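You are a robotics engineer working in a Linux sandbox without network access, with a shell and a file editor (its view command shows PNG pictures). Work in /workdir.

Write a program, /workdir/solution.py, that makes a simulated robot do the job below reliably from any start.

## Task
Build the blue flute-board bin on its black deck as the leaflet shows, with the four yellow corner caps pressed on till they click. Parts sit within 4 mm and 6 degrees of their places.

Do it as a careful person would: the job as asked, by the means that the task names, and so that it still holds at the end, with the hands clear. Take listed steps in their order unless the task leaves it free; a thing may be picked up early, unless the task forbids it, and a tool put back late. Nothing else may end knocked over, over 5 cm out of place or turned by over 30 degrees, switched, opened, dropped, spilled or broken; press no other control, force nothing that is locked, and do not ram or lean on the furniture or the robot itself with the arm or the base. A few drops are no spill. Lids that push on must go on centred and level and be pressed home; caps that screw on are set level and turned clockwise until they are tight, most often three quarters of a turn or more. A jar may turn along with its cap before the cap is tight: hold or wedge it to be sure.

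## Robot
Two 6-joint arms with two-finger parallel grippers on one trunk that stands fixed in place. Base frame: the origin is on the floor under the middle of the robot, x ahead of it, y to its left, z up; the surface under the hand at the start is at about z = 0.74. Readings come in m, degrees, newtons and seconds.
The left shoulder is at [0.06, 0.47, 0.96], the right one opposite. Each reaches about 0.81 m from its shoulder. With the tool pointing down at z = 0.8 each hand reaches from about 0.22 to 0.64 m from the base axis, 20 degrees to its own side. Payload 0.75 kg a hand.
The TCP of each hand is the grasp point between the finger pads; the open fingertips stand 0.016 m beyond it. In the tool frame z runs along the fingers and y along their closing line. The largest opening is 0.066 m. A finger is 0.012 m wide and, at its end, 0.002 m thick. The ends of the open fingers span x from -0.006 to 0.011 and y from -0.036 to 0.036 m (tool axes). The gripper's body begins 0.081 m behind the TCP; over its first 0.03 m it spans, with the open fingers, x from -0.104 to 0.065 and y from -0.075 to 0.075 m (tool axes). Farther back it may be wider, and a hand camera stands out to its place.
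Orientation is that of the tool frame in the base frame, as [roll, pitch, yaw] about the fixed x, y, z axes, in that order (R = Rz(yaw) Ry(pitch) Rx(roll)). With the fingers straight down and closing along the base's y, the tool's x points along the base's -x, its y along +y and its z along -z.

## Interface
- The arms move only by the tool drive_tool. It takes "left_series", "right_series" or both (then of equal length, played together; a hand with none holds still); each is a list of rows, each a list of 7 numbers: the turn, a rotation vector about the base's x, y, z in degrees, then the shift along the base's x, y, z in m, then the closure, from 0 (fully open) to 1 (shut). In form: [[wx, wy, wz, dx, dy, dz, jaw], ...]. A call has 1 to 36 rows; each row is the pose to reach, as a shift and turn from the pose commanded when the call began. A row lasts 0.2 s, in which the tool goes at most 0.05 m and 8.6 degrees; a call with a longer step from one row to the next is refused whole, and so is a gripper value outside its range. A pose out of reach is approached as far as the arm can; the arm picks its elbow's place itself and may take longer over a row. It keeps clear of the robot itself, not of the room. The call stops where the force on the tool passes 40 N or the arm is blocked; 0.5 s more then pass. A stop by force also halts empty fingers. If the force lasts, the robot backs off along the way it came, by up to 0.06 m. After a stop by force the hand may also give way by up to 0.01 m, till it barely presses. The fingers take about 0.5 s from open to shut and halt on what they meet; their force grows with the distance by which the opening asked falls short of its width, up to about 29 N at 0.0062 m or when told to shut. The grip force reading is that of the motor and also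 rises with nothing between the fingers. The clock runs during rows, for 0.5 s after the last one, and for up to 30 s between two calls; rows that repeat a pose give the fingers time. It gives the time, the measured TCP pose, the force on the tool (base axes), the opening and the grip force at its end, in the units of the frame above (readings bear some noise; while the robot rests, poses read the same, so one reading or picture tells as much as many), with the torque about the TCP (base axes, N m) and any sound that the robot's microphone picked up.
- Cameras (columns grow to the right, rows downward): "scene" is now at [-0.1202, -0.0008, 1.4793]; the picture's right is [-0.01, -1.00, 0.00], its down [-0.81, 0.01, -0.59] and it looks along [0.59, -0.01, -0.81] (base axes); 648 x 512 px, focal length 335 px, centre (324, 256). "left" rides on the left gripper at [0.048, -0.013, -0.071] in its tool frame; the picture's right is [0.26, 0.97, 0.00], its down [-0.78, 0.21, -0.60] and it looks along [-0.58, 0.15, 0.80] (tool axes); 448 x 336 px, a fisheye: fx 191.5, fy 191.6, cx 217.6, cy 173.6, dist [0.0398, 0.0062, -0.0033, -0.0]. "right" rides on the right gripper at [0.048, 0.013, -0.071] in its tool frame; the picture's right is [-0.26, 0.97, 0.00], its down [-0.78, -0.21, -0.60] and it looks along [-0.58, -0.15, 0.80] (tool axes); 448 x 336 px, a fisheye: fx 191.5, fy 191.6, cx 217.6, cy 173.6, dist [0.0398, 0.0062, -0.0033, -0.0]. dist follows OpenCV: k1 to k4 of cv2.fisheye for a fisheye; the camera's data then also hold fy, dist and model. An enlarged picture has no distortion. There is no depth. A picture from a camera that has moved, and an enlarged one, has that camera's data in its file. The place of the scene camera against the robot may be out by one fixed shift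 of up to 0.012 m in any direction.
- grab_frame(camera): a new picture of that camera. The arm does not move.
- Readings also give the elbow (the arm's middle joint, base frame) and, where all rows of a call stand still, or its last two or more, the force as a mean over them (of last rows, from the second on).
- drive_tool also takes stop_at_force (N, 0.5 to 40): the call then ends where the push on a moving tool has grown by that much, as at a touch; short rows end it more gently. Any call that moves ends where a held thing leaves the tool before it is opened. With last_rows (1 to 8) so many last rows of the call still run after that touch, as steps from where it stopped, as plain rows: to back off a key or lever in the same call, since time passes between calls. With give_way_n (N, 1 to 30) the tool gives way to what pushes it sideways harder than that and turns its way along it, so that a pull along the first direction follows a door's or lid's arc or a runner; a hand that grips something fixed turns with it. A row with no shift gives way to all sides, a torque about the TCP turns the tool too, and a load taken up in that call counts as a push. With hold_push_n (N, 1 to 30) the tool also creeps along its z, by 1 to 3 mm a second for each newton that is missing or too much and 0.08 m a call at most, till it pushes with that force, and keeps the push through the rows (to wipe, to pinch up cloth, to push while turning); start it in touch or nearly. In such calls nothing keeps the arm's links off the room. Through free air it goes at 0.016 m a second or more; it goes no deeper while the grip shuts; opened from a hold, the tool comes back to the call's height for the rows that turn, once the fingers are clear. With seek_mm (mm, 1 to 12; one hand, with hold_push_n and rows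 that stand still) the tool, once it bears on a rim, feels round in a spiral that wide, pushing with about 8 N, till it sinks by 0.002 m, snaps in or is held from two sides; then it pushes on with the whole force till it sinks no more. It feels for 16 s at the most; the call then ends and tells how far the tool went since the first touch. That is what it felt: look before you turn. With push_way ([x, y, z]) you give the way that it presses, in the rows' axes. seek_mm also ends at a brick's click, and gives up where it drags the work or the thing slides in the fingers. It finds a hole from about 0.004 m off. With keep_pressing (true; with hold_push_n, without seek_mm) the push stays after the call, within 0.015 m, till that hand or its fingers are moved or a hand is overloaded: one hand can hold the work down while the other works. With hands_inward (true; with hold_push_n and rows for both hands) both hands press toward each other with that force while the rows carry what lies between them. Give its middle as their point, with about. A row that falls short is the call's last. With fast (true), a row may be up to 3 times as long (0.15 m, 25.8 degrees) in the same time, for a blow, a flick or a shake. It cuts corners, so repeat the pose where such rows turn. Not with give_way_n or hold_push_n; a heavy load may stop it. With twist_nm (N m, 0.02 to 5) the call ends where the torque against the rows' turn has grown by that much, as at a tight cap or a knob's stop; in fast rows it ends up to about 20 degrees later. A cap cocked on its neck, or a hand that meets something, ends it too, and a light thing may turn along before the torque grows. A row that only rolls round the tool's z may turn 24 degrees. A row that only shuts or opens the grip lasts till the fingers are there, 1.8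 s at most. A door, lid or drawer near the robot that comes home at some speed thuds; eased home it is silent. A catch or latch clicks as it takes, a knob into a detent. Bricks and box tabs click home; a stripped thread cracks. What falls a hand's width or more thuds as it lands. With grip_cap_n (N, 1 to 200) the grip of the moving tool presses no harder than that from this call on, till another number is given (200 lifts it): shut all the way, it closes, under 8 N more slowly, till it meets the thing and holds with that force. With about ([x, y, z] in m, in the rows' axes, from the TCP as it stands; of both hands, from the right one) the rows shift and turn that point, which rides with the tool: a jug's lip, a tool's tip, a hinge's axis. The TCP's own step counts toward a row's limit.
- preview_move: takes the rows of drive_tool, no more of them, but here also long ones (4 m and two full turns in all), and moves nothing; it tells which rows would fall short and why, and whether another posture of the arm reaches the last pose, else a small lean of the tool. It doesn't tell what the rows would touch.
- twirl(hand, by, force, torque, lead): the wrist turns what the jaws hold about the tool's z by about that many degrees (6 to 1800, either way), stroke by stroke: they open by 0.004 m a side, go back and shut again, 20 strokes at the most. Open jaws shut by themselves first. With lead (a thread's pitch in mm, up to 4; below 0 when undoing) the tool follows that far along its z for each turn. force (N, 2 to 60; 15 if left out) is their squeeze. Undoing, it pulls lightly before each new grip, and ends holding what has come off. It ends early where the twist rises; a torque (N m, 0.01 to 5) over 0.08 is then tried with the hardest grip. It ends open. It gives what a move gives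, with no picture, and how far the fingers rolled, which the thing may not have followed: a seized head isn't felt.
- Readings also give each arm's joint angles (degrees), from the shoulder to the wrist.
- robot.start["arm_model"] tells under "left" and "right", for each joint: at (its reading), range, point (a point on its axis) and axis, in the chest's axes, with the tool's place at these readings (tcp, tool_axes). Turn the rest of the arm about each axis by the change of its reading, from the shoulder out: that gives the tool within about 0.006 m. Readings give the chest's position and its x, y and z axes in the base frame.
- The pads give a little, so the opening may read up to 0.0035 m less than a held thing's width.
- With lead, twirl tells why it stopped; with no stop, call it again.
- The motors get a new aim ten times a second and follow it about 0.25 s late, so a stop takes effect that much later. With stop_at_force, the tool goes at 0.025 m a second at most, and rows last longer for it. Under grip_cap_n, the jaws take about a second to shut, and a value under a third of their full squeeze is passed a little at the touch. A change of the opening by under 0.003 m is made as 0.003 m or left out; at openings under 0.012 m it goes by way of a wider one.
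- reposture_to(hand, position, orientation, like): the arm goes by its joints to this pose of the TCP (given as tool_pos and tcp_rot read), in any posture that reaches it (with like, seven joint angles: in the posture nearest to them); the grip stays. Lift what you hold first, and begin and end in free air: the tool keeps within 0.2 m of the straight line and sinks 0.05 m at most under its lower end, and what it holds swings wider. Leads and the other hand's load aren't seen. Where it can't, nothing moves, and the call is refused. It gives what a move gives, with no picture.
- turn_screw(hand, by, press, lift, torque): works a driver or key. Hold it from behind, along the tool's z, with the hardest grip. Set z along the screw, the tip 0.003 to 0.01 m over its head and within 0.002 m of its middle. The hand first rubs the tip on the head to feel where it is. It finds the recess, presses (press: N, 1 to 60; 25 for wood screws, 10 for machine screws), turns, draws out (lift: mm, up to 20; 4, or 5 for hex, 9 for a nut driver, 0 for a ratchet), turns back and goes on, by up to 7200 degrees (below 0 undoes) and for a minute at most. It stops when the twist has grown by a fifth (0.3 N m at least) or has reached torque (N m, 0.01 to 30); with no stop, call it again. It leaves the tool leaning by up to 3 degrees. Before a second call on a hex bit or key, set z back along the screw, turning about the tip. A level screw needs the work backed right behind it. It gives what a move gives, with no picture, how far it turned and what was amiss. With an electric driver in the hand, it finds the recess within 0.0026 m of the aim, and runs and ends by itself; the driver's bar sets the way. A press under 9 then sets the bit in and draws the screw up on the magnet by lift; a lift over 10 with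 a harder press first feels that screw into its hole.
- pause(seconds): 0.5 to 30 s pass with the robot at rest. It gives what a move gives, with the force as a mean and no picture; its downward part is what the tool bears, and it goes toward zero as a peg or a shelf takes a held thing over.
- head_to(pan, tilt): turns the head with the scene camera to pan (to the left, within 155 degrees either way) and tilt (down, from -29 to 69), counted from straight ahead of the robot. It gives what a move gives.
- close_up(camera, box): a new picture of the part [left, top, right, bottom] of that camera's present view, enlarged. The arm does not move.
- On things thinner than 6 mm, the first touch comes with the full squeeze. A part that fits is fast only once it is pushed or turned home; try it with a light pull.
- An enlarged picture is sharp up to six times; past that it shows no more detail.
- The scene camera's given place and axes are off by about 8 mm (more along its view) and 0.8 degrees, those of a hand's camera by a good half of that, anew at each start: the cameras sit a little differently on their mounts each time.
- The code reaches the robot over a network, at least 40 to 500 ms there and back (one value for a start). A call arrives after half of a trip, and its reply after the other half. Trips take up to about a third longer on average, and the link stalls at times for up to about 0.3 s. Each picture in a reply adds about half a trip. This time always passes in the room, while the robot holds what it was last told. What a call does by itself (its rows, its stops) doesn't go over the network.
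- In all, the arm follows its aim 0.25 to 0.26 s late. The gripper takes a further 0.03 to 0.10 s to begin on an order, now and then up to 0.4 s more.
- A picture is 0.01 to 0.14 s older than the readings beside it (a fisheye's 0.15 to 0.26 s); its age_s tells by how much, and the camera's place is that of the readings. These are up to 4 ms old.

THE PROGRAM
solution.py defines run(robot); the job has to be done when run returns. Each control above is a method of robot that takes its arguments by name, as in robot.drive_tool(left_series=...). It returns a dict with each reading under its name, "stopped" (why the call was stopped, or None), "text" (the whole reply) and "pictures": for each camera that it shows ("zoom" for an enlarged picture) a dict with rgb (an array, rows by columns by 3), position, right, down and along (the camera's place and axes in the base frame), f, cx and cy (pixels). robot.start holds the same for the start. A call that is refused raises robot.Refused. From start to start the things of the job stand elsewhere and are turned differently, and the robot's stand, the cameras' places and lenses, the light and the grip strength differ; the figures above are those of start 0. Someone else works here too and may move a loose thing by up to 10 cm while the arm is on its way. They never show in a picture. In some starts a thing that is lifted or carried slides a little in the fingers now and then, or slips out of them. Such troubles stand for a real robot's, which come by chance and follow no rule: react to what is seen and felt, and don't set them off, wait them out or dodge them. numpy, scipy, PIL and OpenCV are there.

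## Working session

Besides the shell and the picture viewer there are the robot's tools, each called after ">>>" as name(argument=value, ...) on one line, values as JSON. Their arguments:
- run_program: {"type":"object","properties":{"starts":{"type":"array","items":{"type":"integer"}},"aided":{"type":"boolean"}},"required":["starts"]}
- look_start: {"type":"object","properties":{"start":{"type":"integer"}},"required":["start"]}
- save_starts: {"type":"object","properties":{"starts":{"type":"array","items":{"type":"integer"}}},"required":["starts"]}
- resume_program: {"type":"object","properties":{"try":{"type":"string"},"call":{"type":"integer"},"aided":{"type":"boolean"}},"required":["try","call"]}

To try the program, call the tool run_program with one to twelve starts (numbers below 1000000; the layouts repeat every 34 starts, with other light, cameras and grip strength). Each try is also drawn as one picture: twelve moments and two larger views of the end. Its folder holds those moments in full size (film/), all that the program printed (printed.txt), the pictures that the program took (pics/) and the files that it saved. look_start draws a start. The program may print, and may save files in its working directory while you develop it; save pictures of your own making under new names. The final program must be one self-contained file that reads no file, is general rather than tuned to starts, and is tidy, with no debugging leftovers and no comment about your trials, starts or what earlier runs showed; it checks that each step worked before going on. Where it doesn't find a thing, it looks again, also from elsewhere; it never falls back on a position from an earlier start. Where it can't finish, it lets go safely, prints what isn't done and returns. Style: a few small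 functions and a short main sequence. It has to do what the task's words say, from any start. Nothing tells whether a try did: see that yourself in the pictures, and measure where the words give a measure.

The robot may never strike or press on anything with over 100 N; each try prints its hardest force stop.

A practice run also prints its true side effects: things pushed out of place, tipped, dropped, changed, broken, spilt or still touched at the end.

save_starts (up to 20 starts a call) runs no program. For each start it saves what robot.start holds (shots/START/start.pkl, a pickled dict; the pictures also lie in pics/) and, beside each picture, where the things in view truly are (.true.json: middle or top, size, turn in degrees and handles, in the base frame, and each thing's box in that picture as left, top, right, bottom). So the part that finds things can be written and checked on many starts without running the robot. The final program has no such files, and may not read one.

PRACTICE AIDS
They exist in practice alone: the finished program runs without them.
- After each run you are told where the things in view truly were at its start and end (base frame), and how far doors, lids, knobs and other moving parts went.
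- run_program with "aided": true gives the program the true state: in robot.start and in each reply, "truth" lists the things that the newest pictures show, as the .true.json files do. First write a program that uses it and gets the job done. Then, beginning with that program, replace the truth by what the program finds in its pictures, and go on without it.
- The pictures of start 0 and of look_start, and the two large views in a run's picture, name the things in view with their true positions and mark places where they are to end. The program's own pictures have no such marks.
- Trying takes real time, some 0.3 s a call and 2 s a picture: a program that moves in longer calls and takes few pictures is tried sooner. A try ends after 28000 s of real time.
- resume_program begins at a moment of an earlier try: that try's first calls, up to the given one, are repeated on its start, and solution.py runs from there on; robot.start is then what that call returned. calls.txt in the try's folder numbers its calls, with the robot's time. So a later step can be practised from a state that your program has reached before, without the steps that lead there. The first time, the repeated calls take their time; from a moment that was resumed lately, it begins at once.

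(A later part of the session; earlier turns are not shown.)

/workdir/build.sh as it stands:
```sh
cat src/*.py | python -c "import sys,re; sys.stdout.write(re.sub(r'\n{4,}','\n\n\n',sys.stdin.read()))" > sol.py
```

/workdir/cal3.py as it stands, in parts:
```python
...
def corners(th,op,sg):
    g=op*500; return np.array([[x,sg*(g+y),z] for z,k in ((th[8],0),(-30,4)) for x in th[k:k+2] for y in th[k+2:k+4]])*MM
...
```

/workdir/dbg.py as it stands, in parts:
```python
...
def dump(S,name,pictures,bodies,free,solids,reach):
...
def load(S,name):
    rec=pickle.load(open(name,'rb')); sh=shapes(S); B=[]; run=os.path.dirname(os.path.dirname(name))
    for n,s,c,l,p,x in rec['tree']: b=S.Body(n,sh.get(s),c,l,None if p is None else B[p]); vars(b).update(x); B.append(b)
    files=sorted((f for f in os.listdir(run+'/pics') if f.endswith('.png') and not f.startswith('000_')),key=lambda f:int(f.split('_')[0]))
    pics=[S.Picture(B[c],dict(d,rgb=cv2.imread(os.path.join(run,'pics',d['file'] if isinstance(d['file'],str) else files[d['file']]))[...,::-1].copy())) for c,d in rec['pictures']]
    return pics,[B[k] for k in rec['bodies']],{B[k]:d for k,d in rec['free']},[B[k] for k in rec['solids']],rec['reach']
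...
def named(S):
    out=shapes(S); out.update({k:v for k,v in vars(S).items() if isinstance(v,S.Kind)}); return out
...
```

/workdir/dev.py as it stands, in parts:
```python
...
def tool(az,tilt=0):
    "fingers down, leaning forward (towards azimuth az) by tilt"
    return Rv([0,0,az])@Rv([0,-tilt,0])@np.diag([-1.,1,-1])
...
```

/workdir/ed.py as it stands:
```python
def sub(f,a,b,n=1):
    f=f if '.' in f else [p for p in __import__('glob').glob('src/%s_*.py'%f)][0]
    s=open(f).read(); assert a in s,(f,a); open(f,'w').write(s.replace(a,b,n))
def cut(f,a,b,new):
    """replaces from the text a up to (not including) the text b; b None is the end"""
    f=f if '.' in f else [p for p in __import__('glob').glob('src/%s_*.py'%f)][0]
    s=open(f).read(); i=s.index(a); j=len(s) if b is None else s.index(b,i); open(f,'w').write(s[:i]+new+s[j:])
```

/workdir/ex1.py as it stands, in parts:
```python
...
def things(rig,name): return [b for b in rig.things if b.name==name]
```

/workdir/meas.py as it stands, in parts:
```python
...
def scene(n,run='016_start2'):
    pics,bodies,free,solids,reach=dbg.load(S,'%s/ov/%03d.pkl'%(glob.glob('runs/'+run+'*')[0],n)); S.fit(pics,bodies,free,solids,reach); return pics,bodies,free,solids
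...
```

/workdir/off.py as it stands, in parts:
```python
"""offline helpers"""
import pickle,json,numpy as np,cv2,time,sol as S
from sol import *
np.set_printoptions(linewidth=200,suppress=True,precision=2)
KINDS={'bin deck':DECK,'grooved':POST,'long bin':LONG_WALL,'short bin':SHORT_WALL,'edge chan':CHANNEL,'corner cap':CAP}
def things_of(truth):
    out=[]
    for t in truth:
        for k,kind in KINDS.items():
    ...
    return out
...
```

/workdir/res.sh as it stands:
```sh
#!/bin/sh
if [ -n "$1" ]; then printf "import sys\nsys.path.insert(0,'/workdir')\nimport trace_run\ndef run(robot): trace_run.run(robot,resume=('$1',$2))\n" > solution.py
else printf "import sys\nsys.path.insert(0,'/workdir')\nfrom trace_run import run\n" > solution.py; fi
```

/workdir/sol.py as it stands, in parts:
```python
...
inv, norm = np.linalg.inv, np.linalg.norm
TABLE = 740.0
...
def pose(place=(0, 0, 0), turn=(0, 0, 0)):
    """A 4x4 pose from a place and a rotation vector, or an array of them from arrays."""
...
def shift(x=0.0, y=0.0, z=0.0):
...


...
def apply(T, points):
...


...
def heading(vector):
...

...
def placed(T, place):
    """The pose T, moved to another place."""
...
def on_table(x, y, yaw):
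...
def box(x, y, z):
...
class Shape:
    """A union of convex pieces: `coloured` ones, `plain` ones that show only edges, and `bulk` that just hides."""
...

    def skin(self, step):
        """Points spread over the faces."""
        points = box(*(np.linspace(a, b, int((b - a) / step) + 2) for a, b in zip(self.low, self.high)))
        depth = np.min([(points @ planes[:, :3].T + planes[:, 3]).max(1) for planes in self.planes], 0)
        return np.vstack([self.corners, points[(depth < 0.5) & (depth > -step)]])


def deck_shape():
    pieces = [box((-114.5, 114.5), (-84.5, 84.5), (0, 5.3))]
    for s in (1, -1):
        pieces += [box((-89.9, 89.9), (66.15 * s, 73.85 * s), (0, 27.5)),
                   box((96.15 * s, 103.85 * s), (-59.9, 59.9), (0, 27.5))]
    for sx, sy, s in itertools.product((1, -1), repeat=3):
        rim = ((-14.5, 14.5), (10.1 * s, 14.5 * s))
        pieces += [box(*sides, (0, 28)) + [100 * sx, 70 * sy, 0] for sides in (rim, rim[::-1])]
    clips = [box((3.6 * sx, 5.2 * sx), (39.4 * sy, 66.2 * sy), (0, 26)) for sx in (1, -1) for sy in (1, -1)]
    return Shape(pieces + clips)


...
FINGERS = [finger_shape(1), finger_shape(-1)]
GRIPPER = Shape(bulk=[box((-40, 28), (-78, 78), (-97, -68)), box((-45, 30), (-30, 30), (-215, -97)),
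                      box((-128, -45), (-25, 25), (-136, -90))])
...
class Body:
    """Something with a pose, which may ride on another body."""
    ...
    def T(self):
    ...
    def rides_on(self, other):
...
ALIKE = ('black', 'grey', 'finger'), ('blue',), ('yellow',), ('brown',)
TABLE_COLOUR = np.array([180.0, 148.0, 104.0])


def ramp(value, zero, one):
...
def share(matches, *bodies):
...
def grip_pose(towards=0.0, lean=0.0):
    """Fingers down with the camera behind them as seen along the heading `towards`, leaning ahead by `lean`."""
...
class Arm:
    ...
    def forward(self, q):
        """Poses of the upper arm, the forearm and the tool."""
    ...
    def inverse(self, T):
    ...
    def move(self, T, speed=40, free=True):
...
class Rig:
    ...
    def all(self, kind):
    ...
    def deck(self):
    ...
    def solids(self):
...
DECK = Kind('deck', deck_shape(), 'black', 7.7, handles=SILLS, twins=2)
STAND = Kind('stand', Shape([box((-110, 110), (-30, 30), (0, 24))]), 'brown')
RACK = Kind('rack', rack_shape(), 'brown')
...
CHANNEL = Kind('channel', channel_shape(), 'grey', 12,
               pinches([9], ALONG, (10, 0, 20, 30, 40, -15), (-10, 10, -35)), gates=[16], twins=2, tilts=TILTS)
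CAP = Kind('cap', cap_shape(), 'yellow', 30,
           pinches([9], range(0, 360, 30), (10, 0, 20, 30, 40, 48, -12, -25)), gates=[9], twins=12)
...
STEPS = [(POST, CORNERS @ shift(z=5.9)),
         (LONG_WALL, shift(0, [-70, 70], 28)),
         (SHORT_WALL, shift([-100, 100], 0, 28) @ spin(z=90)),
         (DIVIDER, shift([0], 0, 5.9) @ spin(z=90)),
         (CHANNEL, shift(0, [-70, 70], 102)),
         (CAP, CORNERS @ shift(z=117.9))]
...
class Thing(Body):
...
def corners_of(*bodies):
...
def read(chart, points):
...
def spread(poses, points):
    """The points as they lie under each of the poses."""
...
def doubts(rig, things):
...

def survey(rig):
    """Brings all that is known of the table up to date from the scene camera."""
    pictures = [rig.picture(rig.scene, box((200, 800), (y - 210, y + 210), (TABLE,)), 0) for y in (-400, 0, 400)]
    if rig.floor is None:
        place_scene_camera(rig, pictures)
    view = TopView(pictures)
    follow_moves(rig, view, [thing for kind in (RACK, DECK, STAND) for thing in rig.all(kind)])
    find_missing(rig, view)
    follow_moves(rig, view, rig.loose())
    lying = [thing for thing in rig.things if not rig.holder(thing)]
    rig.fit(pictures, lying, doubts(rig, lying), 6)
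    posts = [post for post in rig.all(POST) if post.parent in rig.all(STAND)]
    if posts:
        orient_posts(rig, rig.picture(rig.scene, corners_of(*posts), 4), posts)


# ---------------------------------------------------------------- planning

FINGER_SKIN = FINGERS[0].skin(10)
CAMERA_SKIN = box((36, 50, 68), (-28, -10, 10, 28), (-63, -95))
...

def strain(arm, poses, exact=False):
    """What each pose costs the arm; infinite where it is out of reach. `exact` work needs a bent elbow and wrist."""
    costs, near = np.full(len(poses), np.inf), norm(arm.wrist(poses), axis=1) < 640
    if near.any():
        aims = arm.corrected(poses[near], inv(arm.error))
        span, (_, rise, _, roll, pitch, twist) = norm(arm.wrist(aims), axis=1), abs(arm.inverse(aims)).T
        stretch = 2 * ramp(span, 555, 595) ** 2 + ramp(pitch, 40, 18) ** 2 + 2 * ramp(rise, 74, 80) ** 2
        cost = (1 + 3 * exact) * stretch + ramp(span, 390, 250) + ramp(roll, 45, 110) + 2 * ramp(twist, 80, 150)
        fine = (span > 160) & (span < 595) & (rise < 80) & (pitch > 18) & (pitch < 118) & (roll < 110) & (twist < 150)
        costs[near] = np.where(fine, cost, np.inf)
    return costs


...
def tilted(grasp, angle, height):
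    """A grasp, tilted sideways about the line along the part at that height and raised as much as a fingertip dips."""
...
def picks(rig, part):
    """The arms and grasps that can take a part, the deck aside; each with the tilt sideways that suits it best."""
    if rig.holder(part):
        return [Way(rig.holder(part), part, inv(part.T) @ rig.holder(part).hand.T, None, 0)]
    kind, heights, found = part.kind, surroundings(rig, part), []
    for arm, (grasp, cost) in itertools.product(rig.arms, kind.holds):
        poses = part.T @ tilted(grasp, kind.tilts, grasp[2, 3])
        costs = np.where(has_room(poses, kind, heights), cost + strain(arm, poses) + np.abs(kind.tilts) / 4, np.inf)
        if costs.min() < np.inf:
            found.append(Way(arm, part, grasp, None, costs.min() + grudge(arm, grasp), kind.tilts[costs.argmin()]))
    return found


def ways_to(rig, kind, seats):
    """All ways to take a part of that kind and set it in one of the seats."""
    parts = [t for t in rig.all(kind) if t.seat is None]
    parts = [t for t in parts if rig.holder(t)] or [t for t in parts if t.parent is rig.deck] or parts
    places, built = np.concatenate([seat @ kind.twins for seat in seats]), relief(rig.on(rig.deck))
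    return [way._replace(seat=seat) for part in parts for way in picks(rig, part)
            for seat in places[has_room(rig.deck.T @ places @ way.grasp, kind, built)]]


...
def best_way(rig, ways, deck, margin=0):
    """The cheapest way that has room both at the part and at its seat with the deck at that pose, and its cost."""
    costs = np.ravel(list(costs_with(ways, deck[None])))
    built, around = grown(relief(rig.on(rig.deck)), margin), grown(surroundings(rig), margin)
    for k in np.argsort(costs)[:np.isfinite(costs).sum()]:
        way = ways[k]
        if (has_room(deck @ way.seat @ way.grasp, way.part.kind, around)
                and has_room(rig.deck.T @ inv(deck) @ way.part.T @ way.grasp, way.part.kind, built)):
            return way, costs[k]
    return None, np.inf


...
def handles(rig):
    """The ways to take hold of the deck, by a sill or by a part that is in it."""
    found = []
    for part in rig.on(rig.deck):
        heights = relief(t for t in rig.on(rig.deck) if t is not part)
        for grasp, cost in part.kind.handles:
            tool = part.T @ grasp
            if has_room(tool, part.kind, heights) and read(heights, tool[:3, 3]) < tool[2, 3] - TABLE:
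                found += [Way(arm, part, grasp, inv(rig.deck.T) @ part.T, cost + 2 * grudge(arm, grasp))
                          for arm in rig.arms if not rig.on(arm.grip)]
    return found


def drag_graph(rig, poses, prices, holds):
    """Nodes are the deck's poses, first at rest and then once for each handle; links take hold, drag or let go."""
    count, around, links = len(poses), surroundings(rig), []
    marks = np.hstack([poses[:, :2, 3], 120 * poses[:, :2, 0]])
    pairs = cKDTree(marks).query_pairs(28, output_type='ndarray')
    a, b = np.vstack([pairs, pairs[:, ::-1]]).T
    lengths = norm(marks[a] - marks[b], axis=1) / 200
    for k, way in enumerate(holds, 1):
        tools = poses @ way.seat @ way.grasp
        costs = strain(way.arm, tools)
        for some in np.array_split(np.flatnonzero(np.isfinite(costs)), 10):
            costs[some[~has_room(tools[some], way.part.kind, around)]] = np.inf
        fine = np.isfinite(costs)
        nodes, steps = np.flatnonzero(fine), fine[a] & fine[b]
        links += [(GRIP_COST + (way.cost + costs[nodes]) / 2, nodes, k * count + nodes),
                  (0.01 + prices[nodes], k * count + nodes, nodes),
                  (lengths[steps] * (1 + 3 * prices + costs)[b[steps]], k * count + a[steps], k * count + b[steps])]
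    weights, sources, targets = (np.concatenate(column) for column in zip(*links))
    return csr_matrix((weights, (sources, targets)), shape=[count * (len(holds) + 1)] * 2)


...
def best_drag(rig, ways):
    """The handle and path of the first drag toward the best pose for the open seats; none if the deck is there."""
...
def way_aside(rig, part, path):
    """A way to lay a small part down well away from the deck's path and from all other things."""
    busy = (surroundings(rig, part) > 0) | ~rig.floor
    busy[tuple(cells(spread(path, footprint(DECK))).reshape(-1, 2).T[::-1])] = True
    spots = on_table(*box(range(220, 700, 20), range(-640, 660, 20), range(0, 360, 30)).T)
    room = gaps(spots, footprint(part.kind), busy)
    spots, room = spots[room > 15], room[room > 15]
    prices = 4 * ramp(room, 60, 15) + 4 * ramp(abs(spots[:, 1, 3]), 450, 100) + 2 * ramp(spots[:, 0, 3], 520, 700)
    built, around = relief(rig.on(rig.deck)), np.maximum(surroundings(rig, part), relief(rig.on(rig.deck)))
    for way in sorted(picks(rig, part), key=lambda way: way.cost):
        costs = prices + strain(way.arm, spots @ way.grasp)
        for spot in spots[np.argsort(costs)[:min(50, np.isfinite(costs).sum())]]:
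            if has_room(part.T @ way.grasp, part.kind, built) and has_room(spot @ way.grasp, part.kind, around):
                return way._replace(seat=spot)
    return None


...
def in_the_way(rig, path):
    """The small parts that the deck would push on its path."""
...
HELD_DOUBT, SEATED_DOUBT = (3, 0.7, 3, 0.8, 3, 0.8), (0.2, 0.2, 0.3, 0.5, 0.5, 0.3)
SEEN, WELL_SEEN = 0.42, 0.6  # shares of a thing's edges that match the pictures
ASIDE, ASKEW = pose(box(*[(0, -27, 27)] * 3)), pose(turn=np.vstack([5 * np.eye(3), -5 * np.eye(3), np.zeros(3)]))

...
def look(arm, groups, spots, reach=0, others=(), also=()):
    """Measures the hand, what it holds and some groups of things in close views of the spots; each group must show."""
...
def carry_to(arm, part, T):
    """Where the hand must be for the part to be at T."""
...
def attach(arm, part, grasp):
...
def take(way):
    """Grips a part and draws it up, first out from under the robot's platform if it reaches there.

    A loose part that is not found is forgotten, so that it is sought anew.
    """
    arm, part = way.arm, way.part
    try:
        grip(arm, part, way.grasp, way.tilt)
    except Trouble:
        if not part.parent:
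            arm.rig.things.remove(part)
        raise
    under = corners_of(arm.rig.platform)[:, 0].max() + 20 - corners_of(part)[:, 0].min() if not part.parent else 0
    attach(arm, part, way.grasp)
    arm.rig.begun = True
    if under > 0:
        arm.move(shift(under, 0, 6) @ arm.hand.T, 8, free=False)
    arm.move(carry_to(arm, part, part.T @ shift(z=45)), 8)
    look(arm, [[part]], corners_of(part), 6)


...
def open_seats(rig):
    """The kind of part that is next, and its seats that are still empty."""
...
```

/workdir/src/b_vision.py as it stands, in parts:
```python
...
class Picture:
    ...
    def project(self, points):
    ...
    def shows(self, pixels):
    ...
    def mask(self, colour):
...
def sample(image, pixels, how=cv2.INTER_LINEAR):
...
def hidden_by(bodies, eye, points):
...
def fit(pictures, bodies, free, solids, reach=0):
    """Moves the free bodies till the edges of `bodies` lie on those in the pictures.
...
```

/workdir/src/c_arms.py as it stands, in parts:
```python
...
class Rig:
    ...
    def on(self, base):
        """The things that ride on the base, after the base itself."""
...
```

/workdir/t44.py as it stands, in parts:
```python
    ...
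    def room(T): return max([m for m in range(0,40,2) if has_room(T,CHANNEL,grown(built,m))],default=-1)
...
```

```bash
cd /workdir; cp sol.py sol_old.py; python - <<'E'
from ed import *
cut('a','    def skin(self, step):','def deck_shape','''    def skin(self, step):
        """Points spread over the faces."""
        points = np.vstack([box(*(np.linspace(a, b, int((b - a) / step) + 2) for a, b in zip(p.min(0), p.max(0))))
                            for p in self.pieces])
        depth = np.min([(points @ planes[:, :3].T + planes[:, 3]).max(1) for planes in self.planes], 0)
        return np.vstack([self.corners, points[(depth < 0.5) & (depth > -step / 2)]])


''')
cut('g','FINGER_SKIN =','def strain','''def body_skin(margin):
    """Points round the gripper's body and its camera, that far out from them."""
    boxes = *GRIPPER.pieces, box((39, 65), (-25, 25), (-92, -66))
    return Shape(bulk=[corners + margin * np.sign(corners - corners.mean(0)) for corners in boxes]).skin(16)


FINGER_SKIN, BODY_SKIN, ROOMY_SKIN = FINGERS[0].skin(10), body_skin(3.5), body_skin(11)
GRIP_COST = 3.0  # of taking hold of the deck once more
Way = namedtuple('Way', 'arm part grasp seat cost tilt', defaults=[0])


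def gripper_skin(kind, body=BODY_SKIN):
    """Points on the gripper as it is opened for that kind of part."""
    finger = FINGER_SKIN + [0, kind.width / 2 + 10, 0]
    return np.float32(np.vstack([finger, finger * [1, -1, 1], body]))


def has_room(poses, kind, heights, body=BODY_SKIN):
    """Whether the gripper stays above the relief at each pose."""
    points = spread(np.float32(poses), gripper_skin(kind, body))
    return (points[..., 2] - TABLE > read(heights, points)).all(-1)


def crowding(poses, kind, heights):
    """What it costs to come near the relief at each pose; infinite where the gripper has no room."""
    return np.where(has_room(poses, kind, heights), 1.5 * ~has_room(poses, kind, heights, ROOMY_SKIN), np.inf)


''')
sub('g',"costs = np.where(has_room(poses, kind, heights), cost + strain(arm, poses) + np.abs(kind.tilts) / 4, np.inf)",
"costs = cost + strain(arm, poses) + crowding(poses, kind, heights) + np.abs(kind.tilts) / 4")
sub('g','''    return [way._replace(seat=seat) for part in parts for way in picks(rig, part)
            for seat in places[has_room(rig.deck.T @ places @ way.grasp, kind, built)]]
''','''    return [way._replace(seat=seat, cost=way.cost + cost) for part in parts for way in picks(rig, part)
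            for seat, cost in zip(places, crowding(rig.deck.T @ places @ way.grasp, kind, built)) if cost < np.inf]


def overhang(rig, part):
    """How far a loose part has to be drawn out from under the robot's platform before it is lifted."""
    return 0 if part.parent else max(0, corners_of(rig.platform)[:, 0].max() + 20 - corners_of(part)[:, 0].min())


def passes_bin(rig, way, deck, built):
    """Whether the gripper keeps well off the bin, with the deck at that pose, as it takes a part from elsewhere."""
    tools = shift([0, overhang(rig, way.part)]) @ way.part.T @ tilted(way.grasp, way.tilt, way.grasp[2, 3])
    body = BODY_SKIN if way.part.parent is rig.deck else ROOMY_SKIN
    return has_room(rig.deck.T @ inv(deck) @ tools, way.part.kind, built, body).all()
''')
sub('g','''        if (has_room(deck @ way.seat @ way.grasp, way.part.kind, around)
                and has_room(rig.deck.T @ inv(deck) @ way.part.T @ way.grasp, way.part.kind, built)):
''','''        if has_room(deck @ way.seat @ way.grasp, way.part.kind, around) and passes_bin(rig, way, deck, built):
''')
sub('g',"if has_room(part.T @ way.grasp, part.kind, built) and has_room(spot @ way.grasp, part.kind, around):",
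"if passes_bin(rig, way, rig.deck.T, built) and has_room(spot @ way.grasp, part.kind, around, ROOMY_SKIN):")
sub('h','''    under = corners_of(arm.rig.platform)[:, 0].max() + 20 - corners_of(part)[:, 0].min() if not part.parent else 0
    attach(arm, part, way.grasp)
''','''    under, loose = overhang(arm.rig, part), not part.parent
    attach(arm, part, way.grasp)
''')
sub('h','''    arm.move(carry_to(arm, part, part.T @ shift(z=45)), 8)
    look(arm, [[part]], corners_of(part), 6)''','''    arm.move(carry_to(arm, part, shift(z=45) @ part.T if loose else part.T @ shift(z=45)), 8)
    look(arm, [[part]], corners_of(part), 6)''')
sub('g','# ---------------------------------------------------------------- planning\n\n','# ---------------------------------------------------------------- planning\n\n')
E
sh build.sh; grep -n GRIPPER_SKIN sol.py; python -c "
import sol as S, sol_old as O
print(len(O.FINGER_SKIN),len(O.GRIPPER_SKIN),len(S.FINGER_SKIN),len(S.BODY_SKIN),len(S.ROOMY_SKIN))"; awk 'length>120' sol.py; cat t43.py | head -40
```

```text
129 535 185 676 799
from t38 import *
for run,n in (('059_start26',761),('059_start26',778),('059_start26',837),('059_start26',910),('053_start70',343),('053_start86',784),('050_start49',39),('050_start49',57)):
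    out=[]
    for rot in (None,2,1):
        P,B,F,So,R=dbg.load(S,'runs/%s/ov/%03d.pkl'%(run,n)); hand=P[0].camera.parent; b=hand.local
        if rot: F[hand]=[*F[hand][:3],rot,rot,rot]
        r=S.fit(P,B,F,So,R); out.append('%.2f %s'%(S.share(r,B[0]),dbg.delta(S,b,hand.local).round().astype(int)))
    print(run,n,*out,sep='  |  ')
```

```bash
cd /workdir; cat > t45.py <<'E'
"""replays the planner on logged states: t45.py module out"""
import os
os.environ['OMP_NUM_THREADS']=os.environ['OPENBLAS_NUM_THREADS']='1'
import sys,glob,pickle,time,importlib,numpy as np,cv2
S=sys.modules['sol']=importlib.import_module(sys.argv[1]); import dbg
cv2.setNumThreads(1)
CAM=S.Shape(bulk=[S.box((39,65),(-25,25),(-92,-66))])
DENSE=np.vstack([S.box(*(np.linspace(a,b,int((b-a)/5)+2) for a,b in zip(p.min(0),p.max(0)))) for p in [*S.GRIPPER.pieces,*CAM.pieces]])
def state(f):
    names=dbg.named(S); names['robot']=None
    class Un(pickle.Unpickler):
        def persistent_load(s,k): return names[k]
    rig=Un(open(f,'rb')).load(); rig.failed=[]
    if not hasattr(rig,'platform'): rig.platform=S.Body('platform',S.PLATFORM,'black')
    return rig
def gap(P,b):
    q=S.apply(S.inv(b.T),P); q=q[((q>b.shape.low-20)&(q<b.shape.high+20)).all(1)]
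    return min((q@p[:,:3].T+p[:,3]).max(1).min() for p in b.shape.planes) if len(q) else 99
def least(T,things): P=S.apply(T,DENSE); return min((round(float(gap(P,t)),1),t.name) for t in things)
if __name__=='__main__':
    out={}
    for f in sorted(glob.glob('runs/0*/state_*.pkl')):
        if f[5:8]<'049' or f[5:8] in('057','058','059'): continue
        try: rig=state(f)
        except Exception as e: continue
        if rig.floor is None or any(rig.on(a.grip) for a in rig.arms): continue
        kind,seats=S.open_seats(rig)
        if not seats: continue
        t=time.time(); ways=S.ways_to(rig,kind,seats)
        if not ways: out[f]=(kind.name,'none',0); continue
        way,cost=S.best_way(rig,ways,rig.deck.T); t=time.time()-t
        if not way or cost>min(w.cost for w in ways)+1.5: out[f]=(kind.name,'drag' if way else 'must',t); continue
        others=[t for t in rig.things if t is not way.part]+[rig.platform]
        out[f]=(kind.name,'take',t,least(way.part.T@S.tilted(way.grasp,way.tilt,way.grasp[2,3]),others),least(rig.deck.T@way.seat@way.grasp,others),cost)
    pickle.dump(out,open(sys.argv[2],'wb'))
E
(python t45.py sol_old v/p_old.pkl > v/o0.txt 2>&1 &) ; time python t45.py sol v/p_new.pkl; cat v/o0.txt
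cat > t46.py <<'E'
import pickle,collections,numpy as np
A,B=(pickle.load(open('v/p_%s.pkl'%k,'rb')) for k in('old','new'))
print(len(A),collections.Counter((A[f][0],A[f][1],B[f][1]) for f in A if A[f][1]!=B[f][1]))
for n,R in (('old',A),('new',B)):
    print(n,collections.Counter(r[1] for r in R.values()),'time %.2f'%np.mean([r[2] for r in R.values()]))
    for k,w in ((3,'pick'),(4,'seat')):
        v=sorted((r[k],r[0]) for r in R.values() if r[1]=='take'); print('  ',w,'under 6:',sum(x[0][0]<6 for x in v),'under 10:',sum(x[0][0]<10 for x in v),v[:8])
E
python t46.py
```

```text
597 Counter({('channel', 'take', 'drag'): 4, ('cap', 'drag', 'must'): 3, ('cap', 'take', 'drag'): 3, ('channel', 'take', 'must'): 1, ('post', 'drag', 'must'): 1, ('cap', 'drag', 'take'): 1})
old Counter({'take': 360, 'drag': 166, 'must': 68, 'none': 3}) time 0.15
   pick under 6: 20 under 10: 33 [((-2.5, 'post'), 'cap'), ((-1.3, 'post'), 'channel'), ((0.3, 'post'), 'cap'), ((0.4, 'post'), 'cap'), ((2.3, 'channel'), 'cap'), ((2.7, 'post'), 'cap'), ((2.7, 'post'), 'cap'), ((2.7, 'post'), 'cap')]
   seat under 6: 0 under 10: 0 [((12.7, 'platform'), 'post'), ((16.0, 'short wall'), 'cap'), ((17.3, 'post'), 'long wall'), ((17.3, 'post'), 'long wall'), ((17.4, 'post'), 'long wall'), ((17.5, 'post'), 'long wall'), ((25.1, 'post'), 'post'), ((99.0, 'cap'), 'cap')]
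new Counter({'take': 353, 'drag': 168, 'must': 73, 'none': 3}) time 0.21
   pick under 6: 0 under 10: 1 [((7.3, 'platform'), 'cap'), ((10.9, 'platform'), 'cap'), ((11.8, 'platform'), 'channel'), ((11.9, 'platform'), 'channel'), ((12.1, 'platform'), 'channel'), ((12.1, 'post'), 'cap'), ((12.7, 'platform'), 'cap'), ((13.2, 'channel'), 'cap')]
   seat under 6: 0 under 10: 0 [((12.7, 'platform'), 'post'), ((17.3, 'post'), 'long wall'), ((17.3, 'post'), 'long wall'), ((17.4, 'post'), 'long wall'), ((17.5, 'post'), 'long wall'), ((25.1, 'post'), 'post'), ((99.0, 'cap'), 'cap'), ((99.0, 'cap'), 'cap')]
real	2m15.594s
user	2m6.158s
sys	0m2.011s
```

```bash
cd /workdir; python - <<'E'
from ed import *
sub('g',"            costs[some[~has_room(tools[some], way.part.kind, around)]] = np.inf\n","            costs[some] += crowding(tools[some], way.part.kind, around)\n")
sub('g','''            tool = part.T @ grasp
            if has_room(tool, part.kind, heights) and read(heights, tool[:3, 3]) < tool[2, 3] - TABLE:
''','''            tool = part.T @ grasp
            cost += crowding(tool, part.kind, heights)
            if cost < np.inf and read(heights, tool[:3, 3]) < tool[2, 3] - TABLE:
''')
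E
sh build.sh; cat > t47.py <<'E'
"""replays best_drag: t47.py module out"""
from t45 import *
B=pickle.load(open('v/p_new.pkl','rb')); A=pickle.load(open('v/p_old.pkl','rb')); out={}
F=[f for f in B if B[f][1] in('drag','must')]
for k,f in enumerate(F):
    if A[f][1]==B[f][1] and k%3: continue
    rig=state(f); kind,seats=S.open_seats(rig); ways=S.ways_to(rig,kind,seats); t=time.time()
    try: h,path=S.best_drag(rig,ways)
    except S.Trouble as e: out[f]=(kind.name,'FAIL',time.time()-t); continue
    t=time.time()-t
    if not h: out[f]=(kind.name,'stay',t); continue
    others=[t for t in rig.things if not t.rides_on(rig.deck)]+[rig.platform]
    out[f]=(kind.name,'drag',t,min(least(T@h.seat@h.grasp,others) for T in path),least(h.part.T@h.grasp,[t for t in rig.on(rig.deck) if t is not h.part] or [rig.platform]),len(path),len(S.in_the_way(rig,path)),h.part.name)
pickle.dump(out,open(sys.argv[2],'wb'))
E
(python t47.py sol_old v/d_old.pkl > v/o0.txt 2>&1 &) ; time python t47.py sol v/d_new.pkl; cat v/o0.txt
cat > t48.py <<'E'
import pickle,collections,numpy as np
A,B=(pickle.load(open('v/d_%s.pkl'%k,'rb')) for k in('old','new'))
print(len(A),collections.Counter((A[f][0],A[f][1],B[f][1]) for f in A if A[f][1]!=B[f][1]))
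for n,R in (('old',A),('new',B)):
    D=[r for r in R.values() if r[1]=='drag']
    print(n,collections.Counter(r[1] for r in R.values()),'time %.2f max %.1f'%(np.mean([r[2] for r in R.values()]),max(r[2] for r in R.values())),'len %.1f'%np.mean([r[5] for r in D]),'in way',sum(r[6] for r in D),collections.Counter(r[7] for r in D))
    for k,w in ((3,'around'),(4,'on deck')):
        v=sorted((r[k],r[0]) for r in D); print('  ',w,'under 6:',sum(x[0][0]<6 for x in v),'under 10:',sum(x[0][0]<10 for x in v),v[:6])
print([f for f in B if B[f][1]=='FAIL'])
E
python t48.py
```

```text
89 Counter({('cap', 'stay', 'drag'): 4, ('channel', 'stay', 'drag'): 2})
old Counter({'drag': 45, 'stay': 44}) time 2.98 max 7.1 len 10.6 in way 0 Counter({'short wall': 19, 'post': 13, 'deck': 10, 'long wall': 3})
   around under 6: 1 under 10: 2 [((2.3, 'long wall'), 'post'), ((8.3, 'long wall'), 'post'), ((10.2, 'short wall'), 'post'), ((12.5, 'long wall'), 'post'), ((15.4, 'divider'), 'post'), ((15.5, 'divider'), 'post')]
   on deck under 6: 0 under 10: 1 [((7.6, 'post'), 'post'), ((10.9, 'cap'), 'cap'), ((10.9, 'cap'), 'cap'), ((18.3, 'post'), 'short wall'), ((99.0, 'cap'), 'cap'), ((99.0, 'cap'), 'cap')]
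new Counter({'drag': 51, 'stay': 38}) time 6.13 max 14.1 len 10.0 in way 0 Counter({'short wall': 24, 'post': 14, 'deck': 9, 'long wall': 4})
   around under 6: 0 under 10: 0 [((12.5, 'long wall'), 'post'), ((15.4, 'divider'), 'post'), ((15.4, 'long wall'), 'post'), ((15.5, 'divider'), 'post'), ((15.5, 'long wall'), 'post'), ((99.0, 'cap'), 'cap')]
   on deck under 6: 0 under 10: 0 [((18.3, 'post'), 'short wall'), ((99.0, 'cap'), 'cap'), ((99.0, 'cap'), 'cap'), ((99.0, 'cap'), 'cap'), ((99.0, 'cap'), 'cap'), ((99.0, 'cap'), 'cap')]
[]
real	9m21.305s
user	8m59.462s
sys	0m1.846s
```

```bash
cd /workdir; cat > an12.py <<'E'
"""shares of seated parts in the surveys, and of parts put in the model's empty seats"""
import os
os.environ['OMP_NUM_THREADS']=os.environ['OPENBLAS_NUM_THREADS']='1'
import sys,glob,pickle,numpy as np,cv2,sol as S,dbg
from multiprocessing import Pool
cv2.setNumThreads(1)
def one(run):
    out=[]
    for f in sorted(glob.glob(run+'/ov/*.pkl'),key=lambda f:int(os.path.basename(f)[:-4])):
        if os.path.getsize(f)==0: continue
        r=pickle.load(open(f,'rb'))
        if len(r['pictures'])!=3 or r['reach']!=6 or any(r['tree'][c][0]!='scene' for c,_ in r['pictures']): continue
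        P,B,F,So,R=dbg.load(S,f); deck=[b for b in B if b.name=='deck'][0]; on=[b for b in B if b.parent is deck]
        if not on: continue
        m=S.fit(P,B,F,So,R)
        for b in on: out.append((b.name,True,*m[b],run,f))
        for kind,seats in S.STEPS:
            empty=[s for s in seats if all(S.norm((s-b.local)[:3,3])>4 for b in on if b.name==kind.name)]
            for s in empty[:1]:
                b=S.Thing(kind,s,deck); m=S.fit(P,B+[b],{deck:S.LYING_DOUBT},So+[b],0); out.append((b.name,False,*m[b],run,f))
            if empty: break
    return out
if __name__=='__main__':
    runs=[r for r in sorted(glob.glob('runs/0*')) if r[5:8] in('052','053','060') and os.path.isdir(r+'/ov')]
    R=sum(Pool(2).map(one,runs,1),[]); pickle.dump(R,open('v/an12.pkl','wb')); print(len(runs))
    for name in [k.name for k,_ in S.STEPS]:
        for there in (True,False):
            v=np.array([(h/(c+10),c) for n,t,h,c,*_ in R if n==name and t==there]); 
            print(name,there,len(v),'share',np.percentile(v[:,0],[0,1,5,50,95,99,100]).round(2),'count',np.percentile(v[:,1],[0,5,50]))
E
time python an12.py
```

```text
18
post True 1250 share [0.3  0.49 0.6  0.79 0.9  0.91 0.93] count [20. 30. 72.]
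post False 83 share [0.01 0.02 0.03 0.08 0.19 0.24 0.25] count [42.  47.2 94. ]
long wall True 479 share [0.   0.   0.03 0.63 0.87 0.9  0.93] count [ 0.  2. 63.]
long wall False 43 share [0.   0.   0.   0.04 0.21 0.3  0.32] count [45. 67. 96.]
short wall True 391 share [0.06 0.17 0.32 0.65 0.84 0.88 0.89] count [35.  48.5 95. ]
short wall False 45 share [0.   0.   0.01 0.05 0.16 0.21 0.22] count [32.  39.8 82. ]
divider True 164 share [0.46 0.49 0.67 0.79 0.86 0.88 0.9 ] count [48. 54. 72.]
divider False 18 share [0.   0.   0.   0.02 0.07 0.08 0.08] count [ 66.   66.  113.5]
channel True 247 share [0.51 0.61 0.74 0.9  0.94 0.95 0.95] count [ 51.  57. 127.]
channel False 56 share [0.01 0.01 0.02 0.06 0.18 0.22 0.22] count [ 59.   76.  152.5]
cap True 226 share [0.26 0.44 0.56 0.74 0.83 0.86 0.87] count [25.   30.25 43.  ]
cap False 90 share [0.   0.   0.02 0.08 0.17 0.21 0.21] count [23.   30.45 55.5 ]
real	4m21.182s
user	8m1.003s
sys	0m7.717s
```

```bash
cd /workdir; cat > an13.py <<'E'
"""edge shares and colours of seated parts in the surveys, and of parts put in the model's empty seats"""
import os
os.environ['OMP_NUM_THREADS']=os.environ['OPENBLAS_NUM_THREADS']='1'
import sys,glob,pickle,numpy as np,cv2,sol as S,dbg
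from multiprocessing import Pool
cv2.setNumThreads(1)
def colour(P,b,So):
    pts=S.apply(b.T,b.shape.skin(7)); pts=pts[~S.hidden_by(So,P[0].camera.T[:3,3],pts)]; v=[]
    for p in P:
        px=p.project(pts); px=px[p.shows(px)]
        if len(px): v+=list(S.sample(p.mask(b.colour),px[None])[0])
    return (np.mean(v) if v else 1),len(v)
def one(run):
    out=[]
    for f in sorted(glob.glob(run+'/ov/*.pkl'),key=lambda f:int(os.path.basename(f)[:-4])):
        if os.path.getsize(f)==0: continue
        r=pickle.load(open(f,'rb'))
        if len(r['pictures'])!=3 or r['reach']!=6 or any(r['tree'][c][0]!='scene' for c,_ in r['pictures']): continue
        P,B,F,So,R=dbg.load(S,f); deck=[b for b in B if b.name=='deck'][0]; on=[b for b in B if b.parent is deck]
        if not any('wall' in b.name for b in on) and len(on)<4: continue
        m=S.fit(P,B,F,So,R)
        for b in on: out.append((b.name,True,*m[b],*colour(P,b,So),run,f))
        for kind,seats in S.STEPS:
            empty=[s for s in seats if all(S.norm((s-b.local)[:3,3])>4 for b in on if b.name==kind.name)]
            for s in empty:
                b=S.Thing(kind,s,deck); m=S.fit(P,B+[b],{deck:S.LYING_DOUBT},So+[b],0); out.append((b.name,False,*m[b],*colour(P,b,So+[b]),run,f))
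            if empty: break
    return out
if __name__=='__main__':
    runs=[r for r in sorted(glob.glob('runs/0*')) if r[5:8] in('050','052','053','060') and os.path.isdir(r+'/ov')]
    R=sum(Pool(2).map(one,runs,1),[]); pickle.dump(R,open('v/an13.pkl','wb')); print(len(runs))
    for name in [k.name for k,_ in S.STEPS]:
        for there in (True,False):
            v=np.array([(h/(c+10),c,col,n2) for n,t,h,c,col,n2,*_ in R if n==name and t==there])
            if len(v): print(name,there,len(v),'colour',np.percentile(v[:,2],[0,1,5,50,75,95,100]).round(2),'n',np.percentile(v[:,3],[0,5,50]),'sum',np.percentile(v[:,0]+v[:,2],[0,1,5,50,75,95,100]).round(2))
E
time python an13.py
```

```text
24
post True 1420 colour [0.05 0.2  0.5  0.84 0.92 1.   1.  ] n [ 36.  131.9 340. ] sum [0.65 0.83 1.16 1.62 1.72 1.83 1.89]
long wall True 627 colour [0.   0.   0.01 0.88 0.9  0.96 1.  ] n [  0.   4. 364.] sum [0.   0.   0.16 1.38 1.59 1.74 1.85]
long wall False 83 colour [0.   0.   0.   0.   0.   0.   0.01] n [336.  345.4 411. ] sum [0.   0.   0.   0.04 0.09 0.16 0.32]
short wall True 514 colour [0.23 0.29 0.53 0.77 0.79 0.83 0.88] n [ 75.   189.65 344.  ] sum [0.7  0.76 1.02 1.38 1.52 1.65 1.72]
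short wall False 80 colour [0.   0.   0.   0.   0.01 0.07 0.14] n [213. 218. 377.] sum [0.   0.   0.01 0.06 0.11 0.19 0.35]
divider True 217 colour [0.73 0.74 0.75 0.82 0.88 0.94 0.98] n [164. 178. 266.] sum [0.95 1.14 1.45 1.63 1.67 1.74 1.82]
divider False 23 colour [0.05 0.05 0.06 0.11 0.18 0.26 0.43] n [199.  212.5 387. ] sum [0.05 0.05 0.07 0.14 0.19 0.29 0.5 ]
channel True 330 colour [0.4  0.42 0.53 0.85 0.93 0.99 1.  ] n [181. 225. 291.] sum [1.31 1.33 1.41 1.69 1.81 1.89 1.93]
channel False 104 colour [0.13 0.14 0.15 0.2  0.26 0.43 0.85] n [205. 252. 378.] sum [0.16 0.16 0.17 0.27 0.39 0.62 0.92]
cap True 297 colour [0.53 0.55 0.58 0.66 0.7  0.76 0.83] n [101. 104. 109.] sum [0.89 1.08 1.22 1.41 1.46 1.54 1.62]
cap False 283 colour [0.   0.   0.   0.   0.   0.   0.28] n [ 81. 103. 121.] sum [0.   0.   0.03 0.09 0.12 0.2  0.5 ]
real	4m40.838s
user	8m47.988s
sys	0m5.826s
```

```bash
cd /workdir; python - <<'E'
import pickle
R=pickle.load(open('v/an13.pkl','rb'))
v=sorted((round(float(h/(c+10)+col),2),n,int(c),n2,f) for n,t,h,c,col,n2,run,f in R if t and n2>60)
for x in v[:12]: print(x)
E
```

```text
(0.05, 'long wall', 25, 62, 'runs/052_start49/ov/617.pkl')
(0.07, 'long wall', 34, 70, 'runs/052_start49/ov/597.pkl')
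(0.09, 'long wall', 39, 78, 'runs/052_start49/ov/485.pkl')
(0.13, 'long wall', 37, 78, 'runs/052_start49/ov/578.pkl')
(0.15, 'long wall', 39, 82, 'runs/052_start49/ov/560.pkl')
(0.2, 'long wall', 22, 62, 'runs/050_start43/ov/482.pkl')
(0.41, 'long wall', 16, 65, 'runs/050_start43/ov/706.pkl')
(0.42, 'long wall', 16, 65, 'runs/050_start43/ov/729.pkl')
(0.62, 'long wall', 23, 97, 'runs/050_start73/ov/499.pkl')
(0.63, 'long wall', 22, 121, 'runs/050_start73/ov/389.pkl')
(0.64, 'long wall', 26, 103, 'runs/050_start73/ov/464.pkl')
(0.65, 'long wall', 19, 92, 'runs/050_start73/ov/482.pkl')
```

```bash
cd /workdir; python - <<'E'
from ed import *
sub('h',"SEEN, WELL_SEEN = 0.42, 0.6  # shares of a thing's edges that match the pictures\n","")
sub('b',"TABLE_COLOUR = np.array([180.0, 148.0, 104.0])\n","TABLE_COLOUR = np.array([180.0, 148.0, 104.0])\nSEEN, WELL_SEEN = 0.42, 0.6  # shares of a thing's edges that match the pictures\n")
sub('f','''def survey(rig):''','''def is_gone(rig, pictures, part, matched):
    """Whether neither the edges nor the colour of a part show, though its place is well in view."""
    points = apply(part.T, part.shape.skin(7))
    picture = max(pictures, key=lambda picture: picture.shows(picture.project(points)).sum())
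    pixels = picture.project(points)
    seen = picture.shows(pixels) & ~hidden_by(rig.solids(), rig.scene.T[:3, 3], points)
    return seen.mean() > 0.2 and matched + sample(picture.mask(part.colour), pixels[None, seen]).mean() < 0.4


def survey(rig):''')
sub('f','''    rig.fit(pictures, lying, doubts(rig, lying), 6)
''','''    matches = rig.fit(pictures, lying, doubts(rig, lying), 6)
    if share(matches, *rig.on(rig.deck)) > SEEN:
        rig.things = [t for t in rig.things if t.seat is None or not is_gone(rig, pictures, t, share(matches, t))]
''')
E
sh build.sh; awk 'length>120' sol.py; cat > t49.py <<'E'
from off import *
import glob,os
rig,truth=load(33); P='runs/061_start33/pics/'
def data(n):
    f=glob.glob(P+'%03d_*.png'%n)[0]; d=json.load(open(f[:-4]+'.json')); d['rgb']=cv2.imread(f)[...,::-1].copy(); return d
Q=[]
class R:
    def close_up(s,**k): return {'pictures':{'zoom':data(Q.pop(0))}}
rig.robot=R()
for a in rig.arms:
    side=np.sign(a.shoulder[1]); T=placed(grip_pose(-20*side),(250,400*side,1130)); a.hand.local=a.reading=T; a.links[0].local,a.links[1].local=a.forward(a.inverse(T))[:2]
N=sorted(int(os.path.basename(f).split('_')[0]) for f in glob.glob(P+'*zoom.png'))[:4]; Q+=N; survey(rig); print([t.name for t in rig.things])
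rig.things=[t for t in rig.things if t.kind in (DECK,STAND,RACK,CAP)]; rig.begun=True
rig.deck.local=on_table(383,190,-38)
for kind,seats in STEPS[:5]:
    for s in seats[:1] if kind is CHANNEL else seats:
        t=Thing(kind,s,rig.deck); t.seat=s; rig.things.append(t)
g=S.is_gone
def is_gone(rig,p,t,m): r=g(rig,p,t,m); print('  ',t.name,'%.2f'%m,r,end=';'); return r
S.is_gone=is_gone
Q+=[743,744,745]; survey(rig); print('\n',rig.deck.T[:3,3],open_seats(rig)[0].name)
ch=[t for t in rig.all(CHANNEL) if not t.parent][0]
ways=ways_to(rig,*open_seats(rig)); w,c=best_way(rig,ways,rig.deck.T); print('way',w and (w.arm.side,w.tilt,w.grasp[:3,3],c),min(w.cost for w in ways))
h,path=best_drag(rig,ways); print('drag',h and (h.arm.side,h.part.name,path[-1][:2,3],heading(path[-1][:3,0])))
ch.parent=rig.deck; ch.local=ch.seat=STEPS[4][1][1]
Q+=[806,807,808]; survey(rig); print('\n',rig.deck.T[:3,3],open_seats(rig)[0].name)
E
python t49.py
```

```text
['rack', 'divider', 'short wall', 'short wall', 'long wall', 'long wall', 'deck', 'stand', 'post', 'post', 'post', 'post', 'cap', 'cap', 'cap', 'cap', 'channel', 'channel']Traceback (most recent call last):
  File "/workdir/t49.py", line 21, in <module>
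    Q+=[743,744,745]; survey(rig); print('\n',rig.deck.T[:3,3],open_seats(rig)[0].name)
                      ~~~~~~^^^^^
  File "/workdir/sol.py", line 1005, in survey
    find_missing(rig, view)
    ~~~~~~~~~~~~^^^^^^^^^^^
  File "/workdir/sol.py", line 935, in find_missing
    if doubtful and not find_posture(rig, view.camera, first):
                        ~~~~~~~~~~~~^^^^^^^^^^^^^^^^^^^^^^^^^
  File "/workdir/sol.py", line 907, in find_posture
    picture, here, tried = rig.picture(camera, corners_of(part), 10), part.local, []
                           ~~~~~~~~~~~^^^^^^^^^^^^^^^^^^^^^^^^^^^^^^
  File "/workdir/sol.py", line 679, in picture
    return Picture(camera, self.robot.close_up(camera=camera.name, box=corners)['pictures']['zoom'])
                           ~~~~~~~~~~~~~~~~~~~^^^^^^^^^^^^^^^^^^^^^^^^^^^^^^^^^
  File "/workdir/t49.py", line 8, in close_up
    def close_up(s,**k): return {'pictures':{'zoom':data(Q.pop(0))}}
                                                         ~~~~~^^^
IndexError: pop from empty list
```

```bash
cd /workdir; sed -i "s/if t.kind in (DECK,STAND,RACK,CAP)\]; rig.begun=True/if t.kind in (DECK,STAND,RACK,CAP) or (t.kind is CHANNEL and t.T[0,3]>400)]; rig.begun=True/" t49.py; python t49.py
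```

```text
['rack', 'divider', 'short wall', 'short wall', 'long wall', 'long wall', 'deck', 'stand', 'post', 'post', 'post', 'post', 'cap', 'cap', 'cap', 'cap', 'channel', 'channel']
   post 0.46 False;   post 0.67 False;   post 0.85 False;   post 0.87 False;   long wall 0.78 False;   long wall 0.53 False;   short wall 0.46 False;   short wall 0.56 False;   divider 0.91 False;   channel 0.91 False;
 [397.08 173.12 739.81] channel
way None 1.4562576237462868
drag ('left', 'short wall', array([390., 158.]), np.float64(-153.00000000000003))
   channel 0.75 False;   post 0.82 False;   post 0.67 False;   post 0.66 False;   post 0.30 False;   long wall 0.75 False;   long wall 0.37 False;   short wall 0.23 False;   short wall 0.16 True;   divider 0.47 False;   channel 0.89 False;
 [388.86 180.31 740.45] short wall
```

```bash
cd /workdir; ./res.sh; cat > cov.sh <<'E'
ls -d runs/0* | awk -F'[/_]' '$2>=48 && $2!=57 && $2!=58 {s=$3; sub("start","",s); c[s%34]++} END{for(k=0;k<34;k++) printf "%d:%d ",k,c[k]; print ""}'
E
sh cov.sh
```

```text
0:2 1:2 2:2 3:1 4:2 5:1 6:2 7:2 8:2 9:2 10:2 11:1 12:1 13:0 14:1 15:2 16:1 17:1 18:1 19:1 20:2 21:3 22:1 23:1 24:2 25:4 26:4 27:1 28:2 29:1 30:1 31:1 32:1 33:1 
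```

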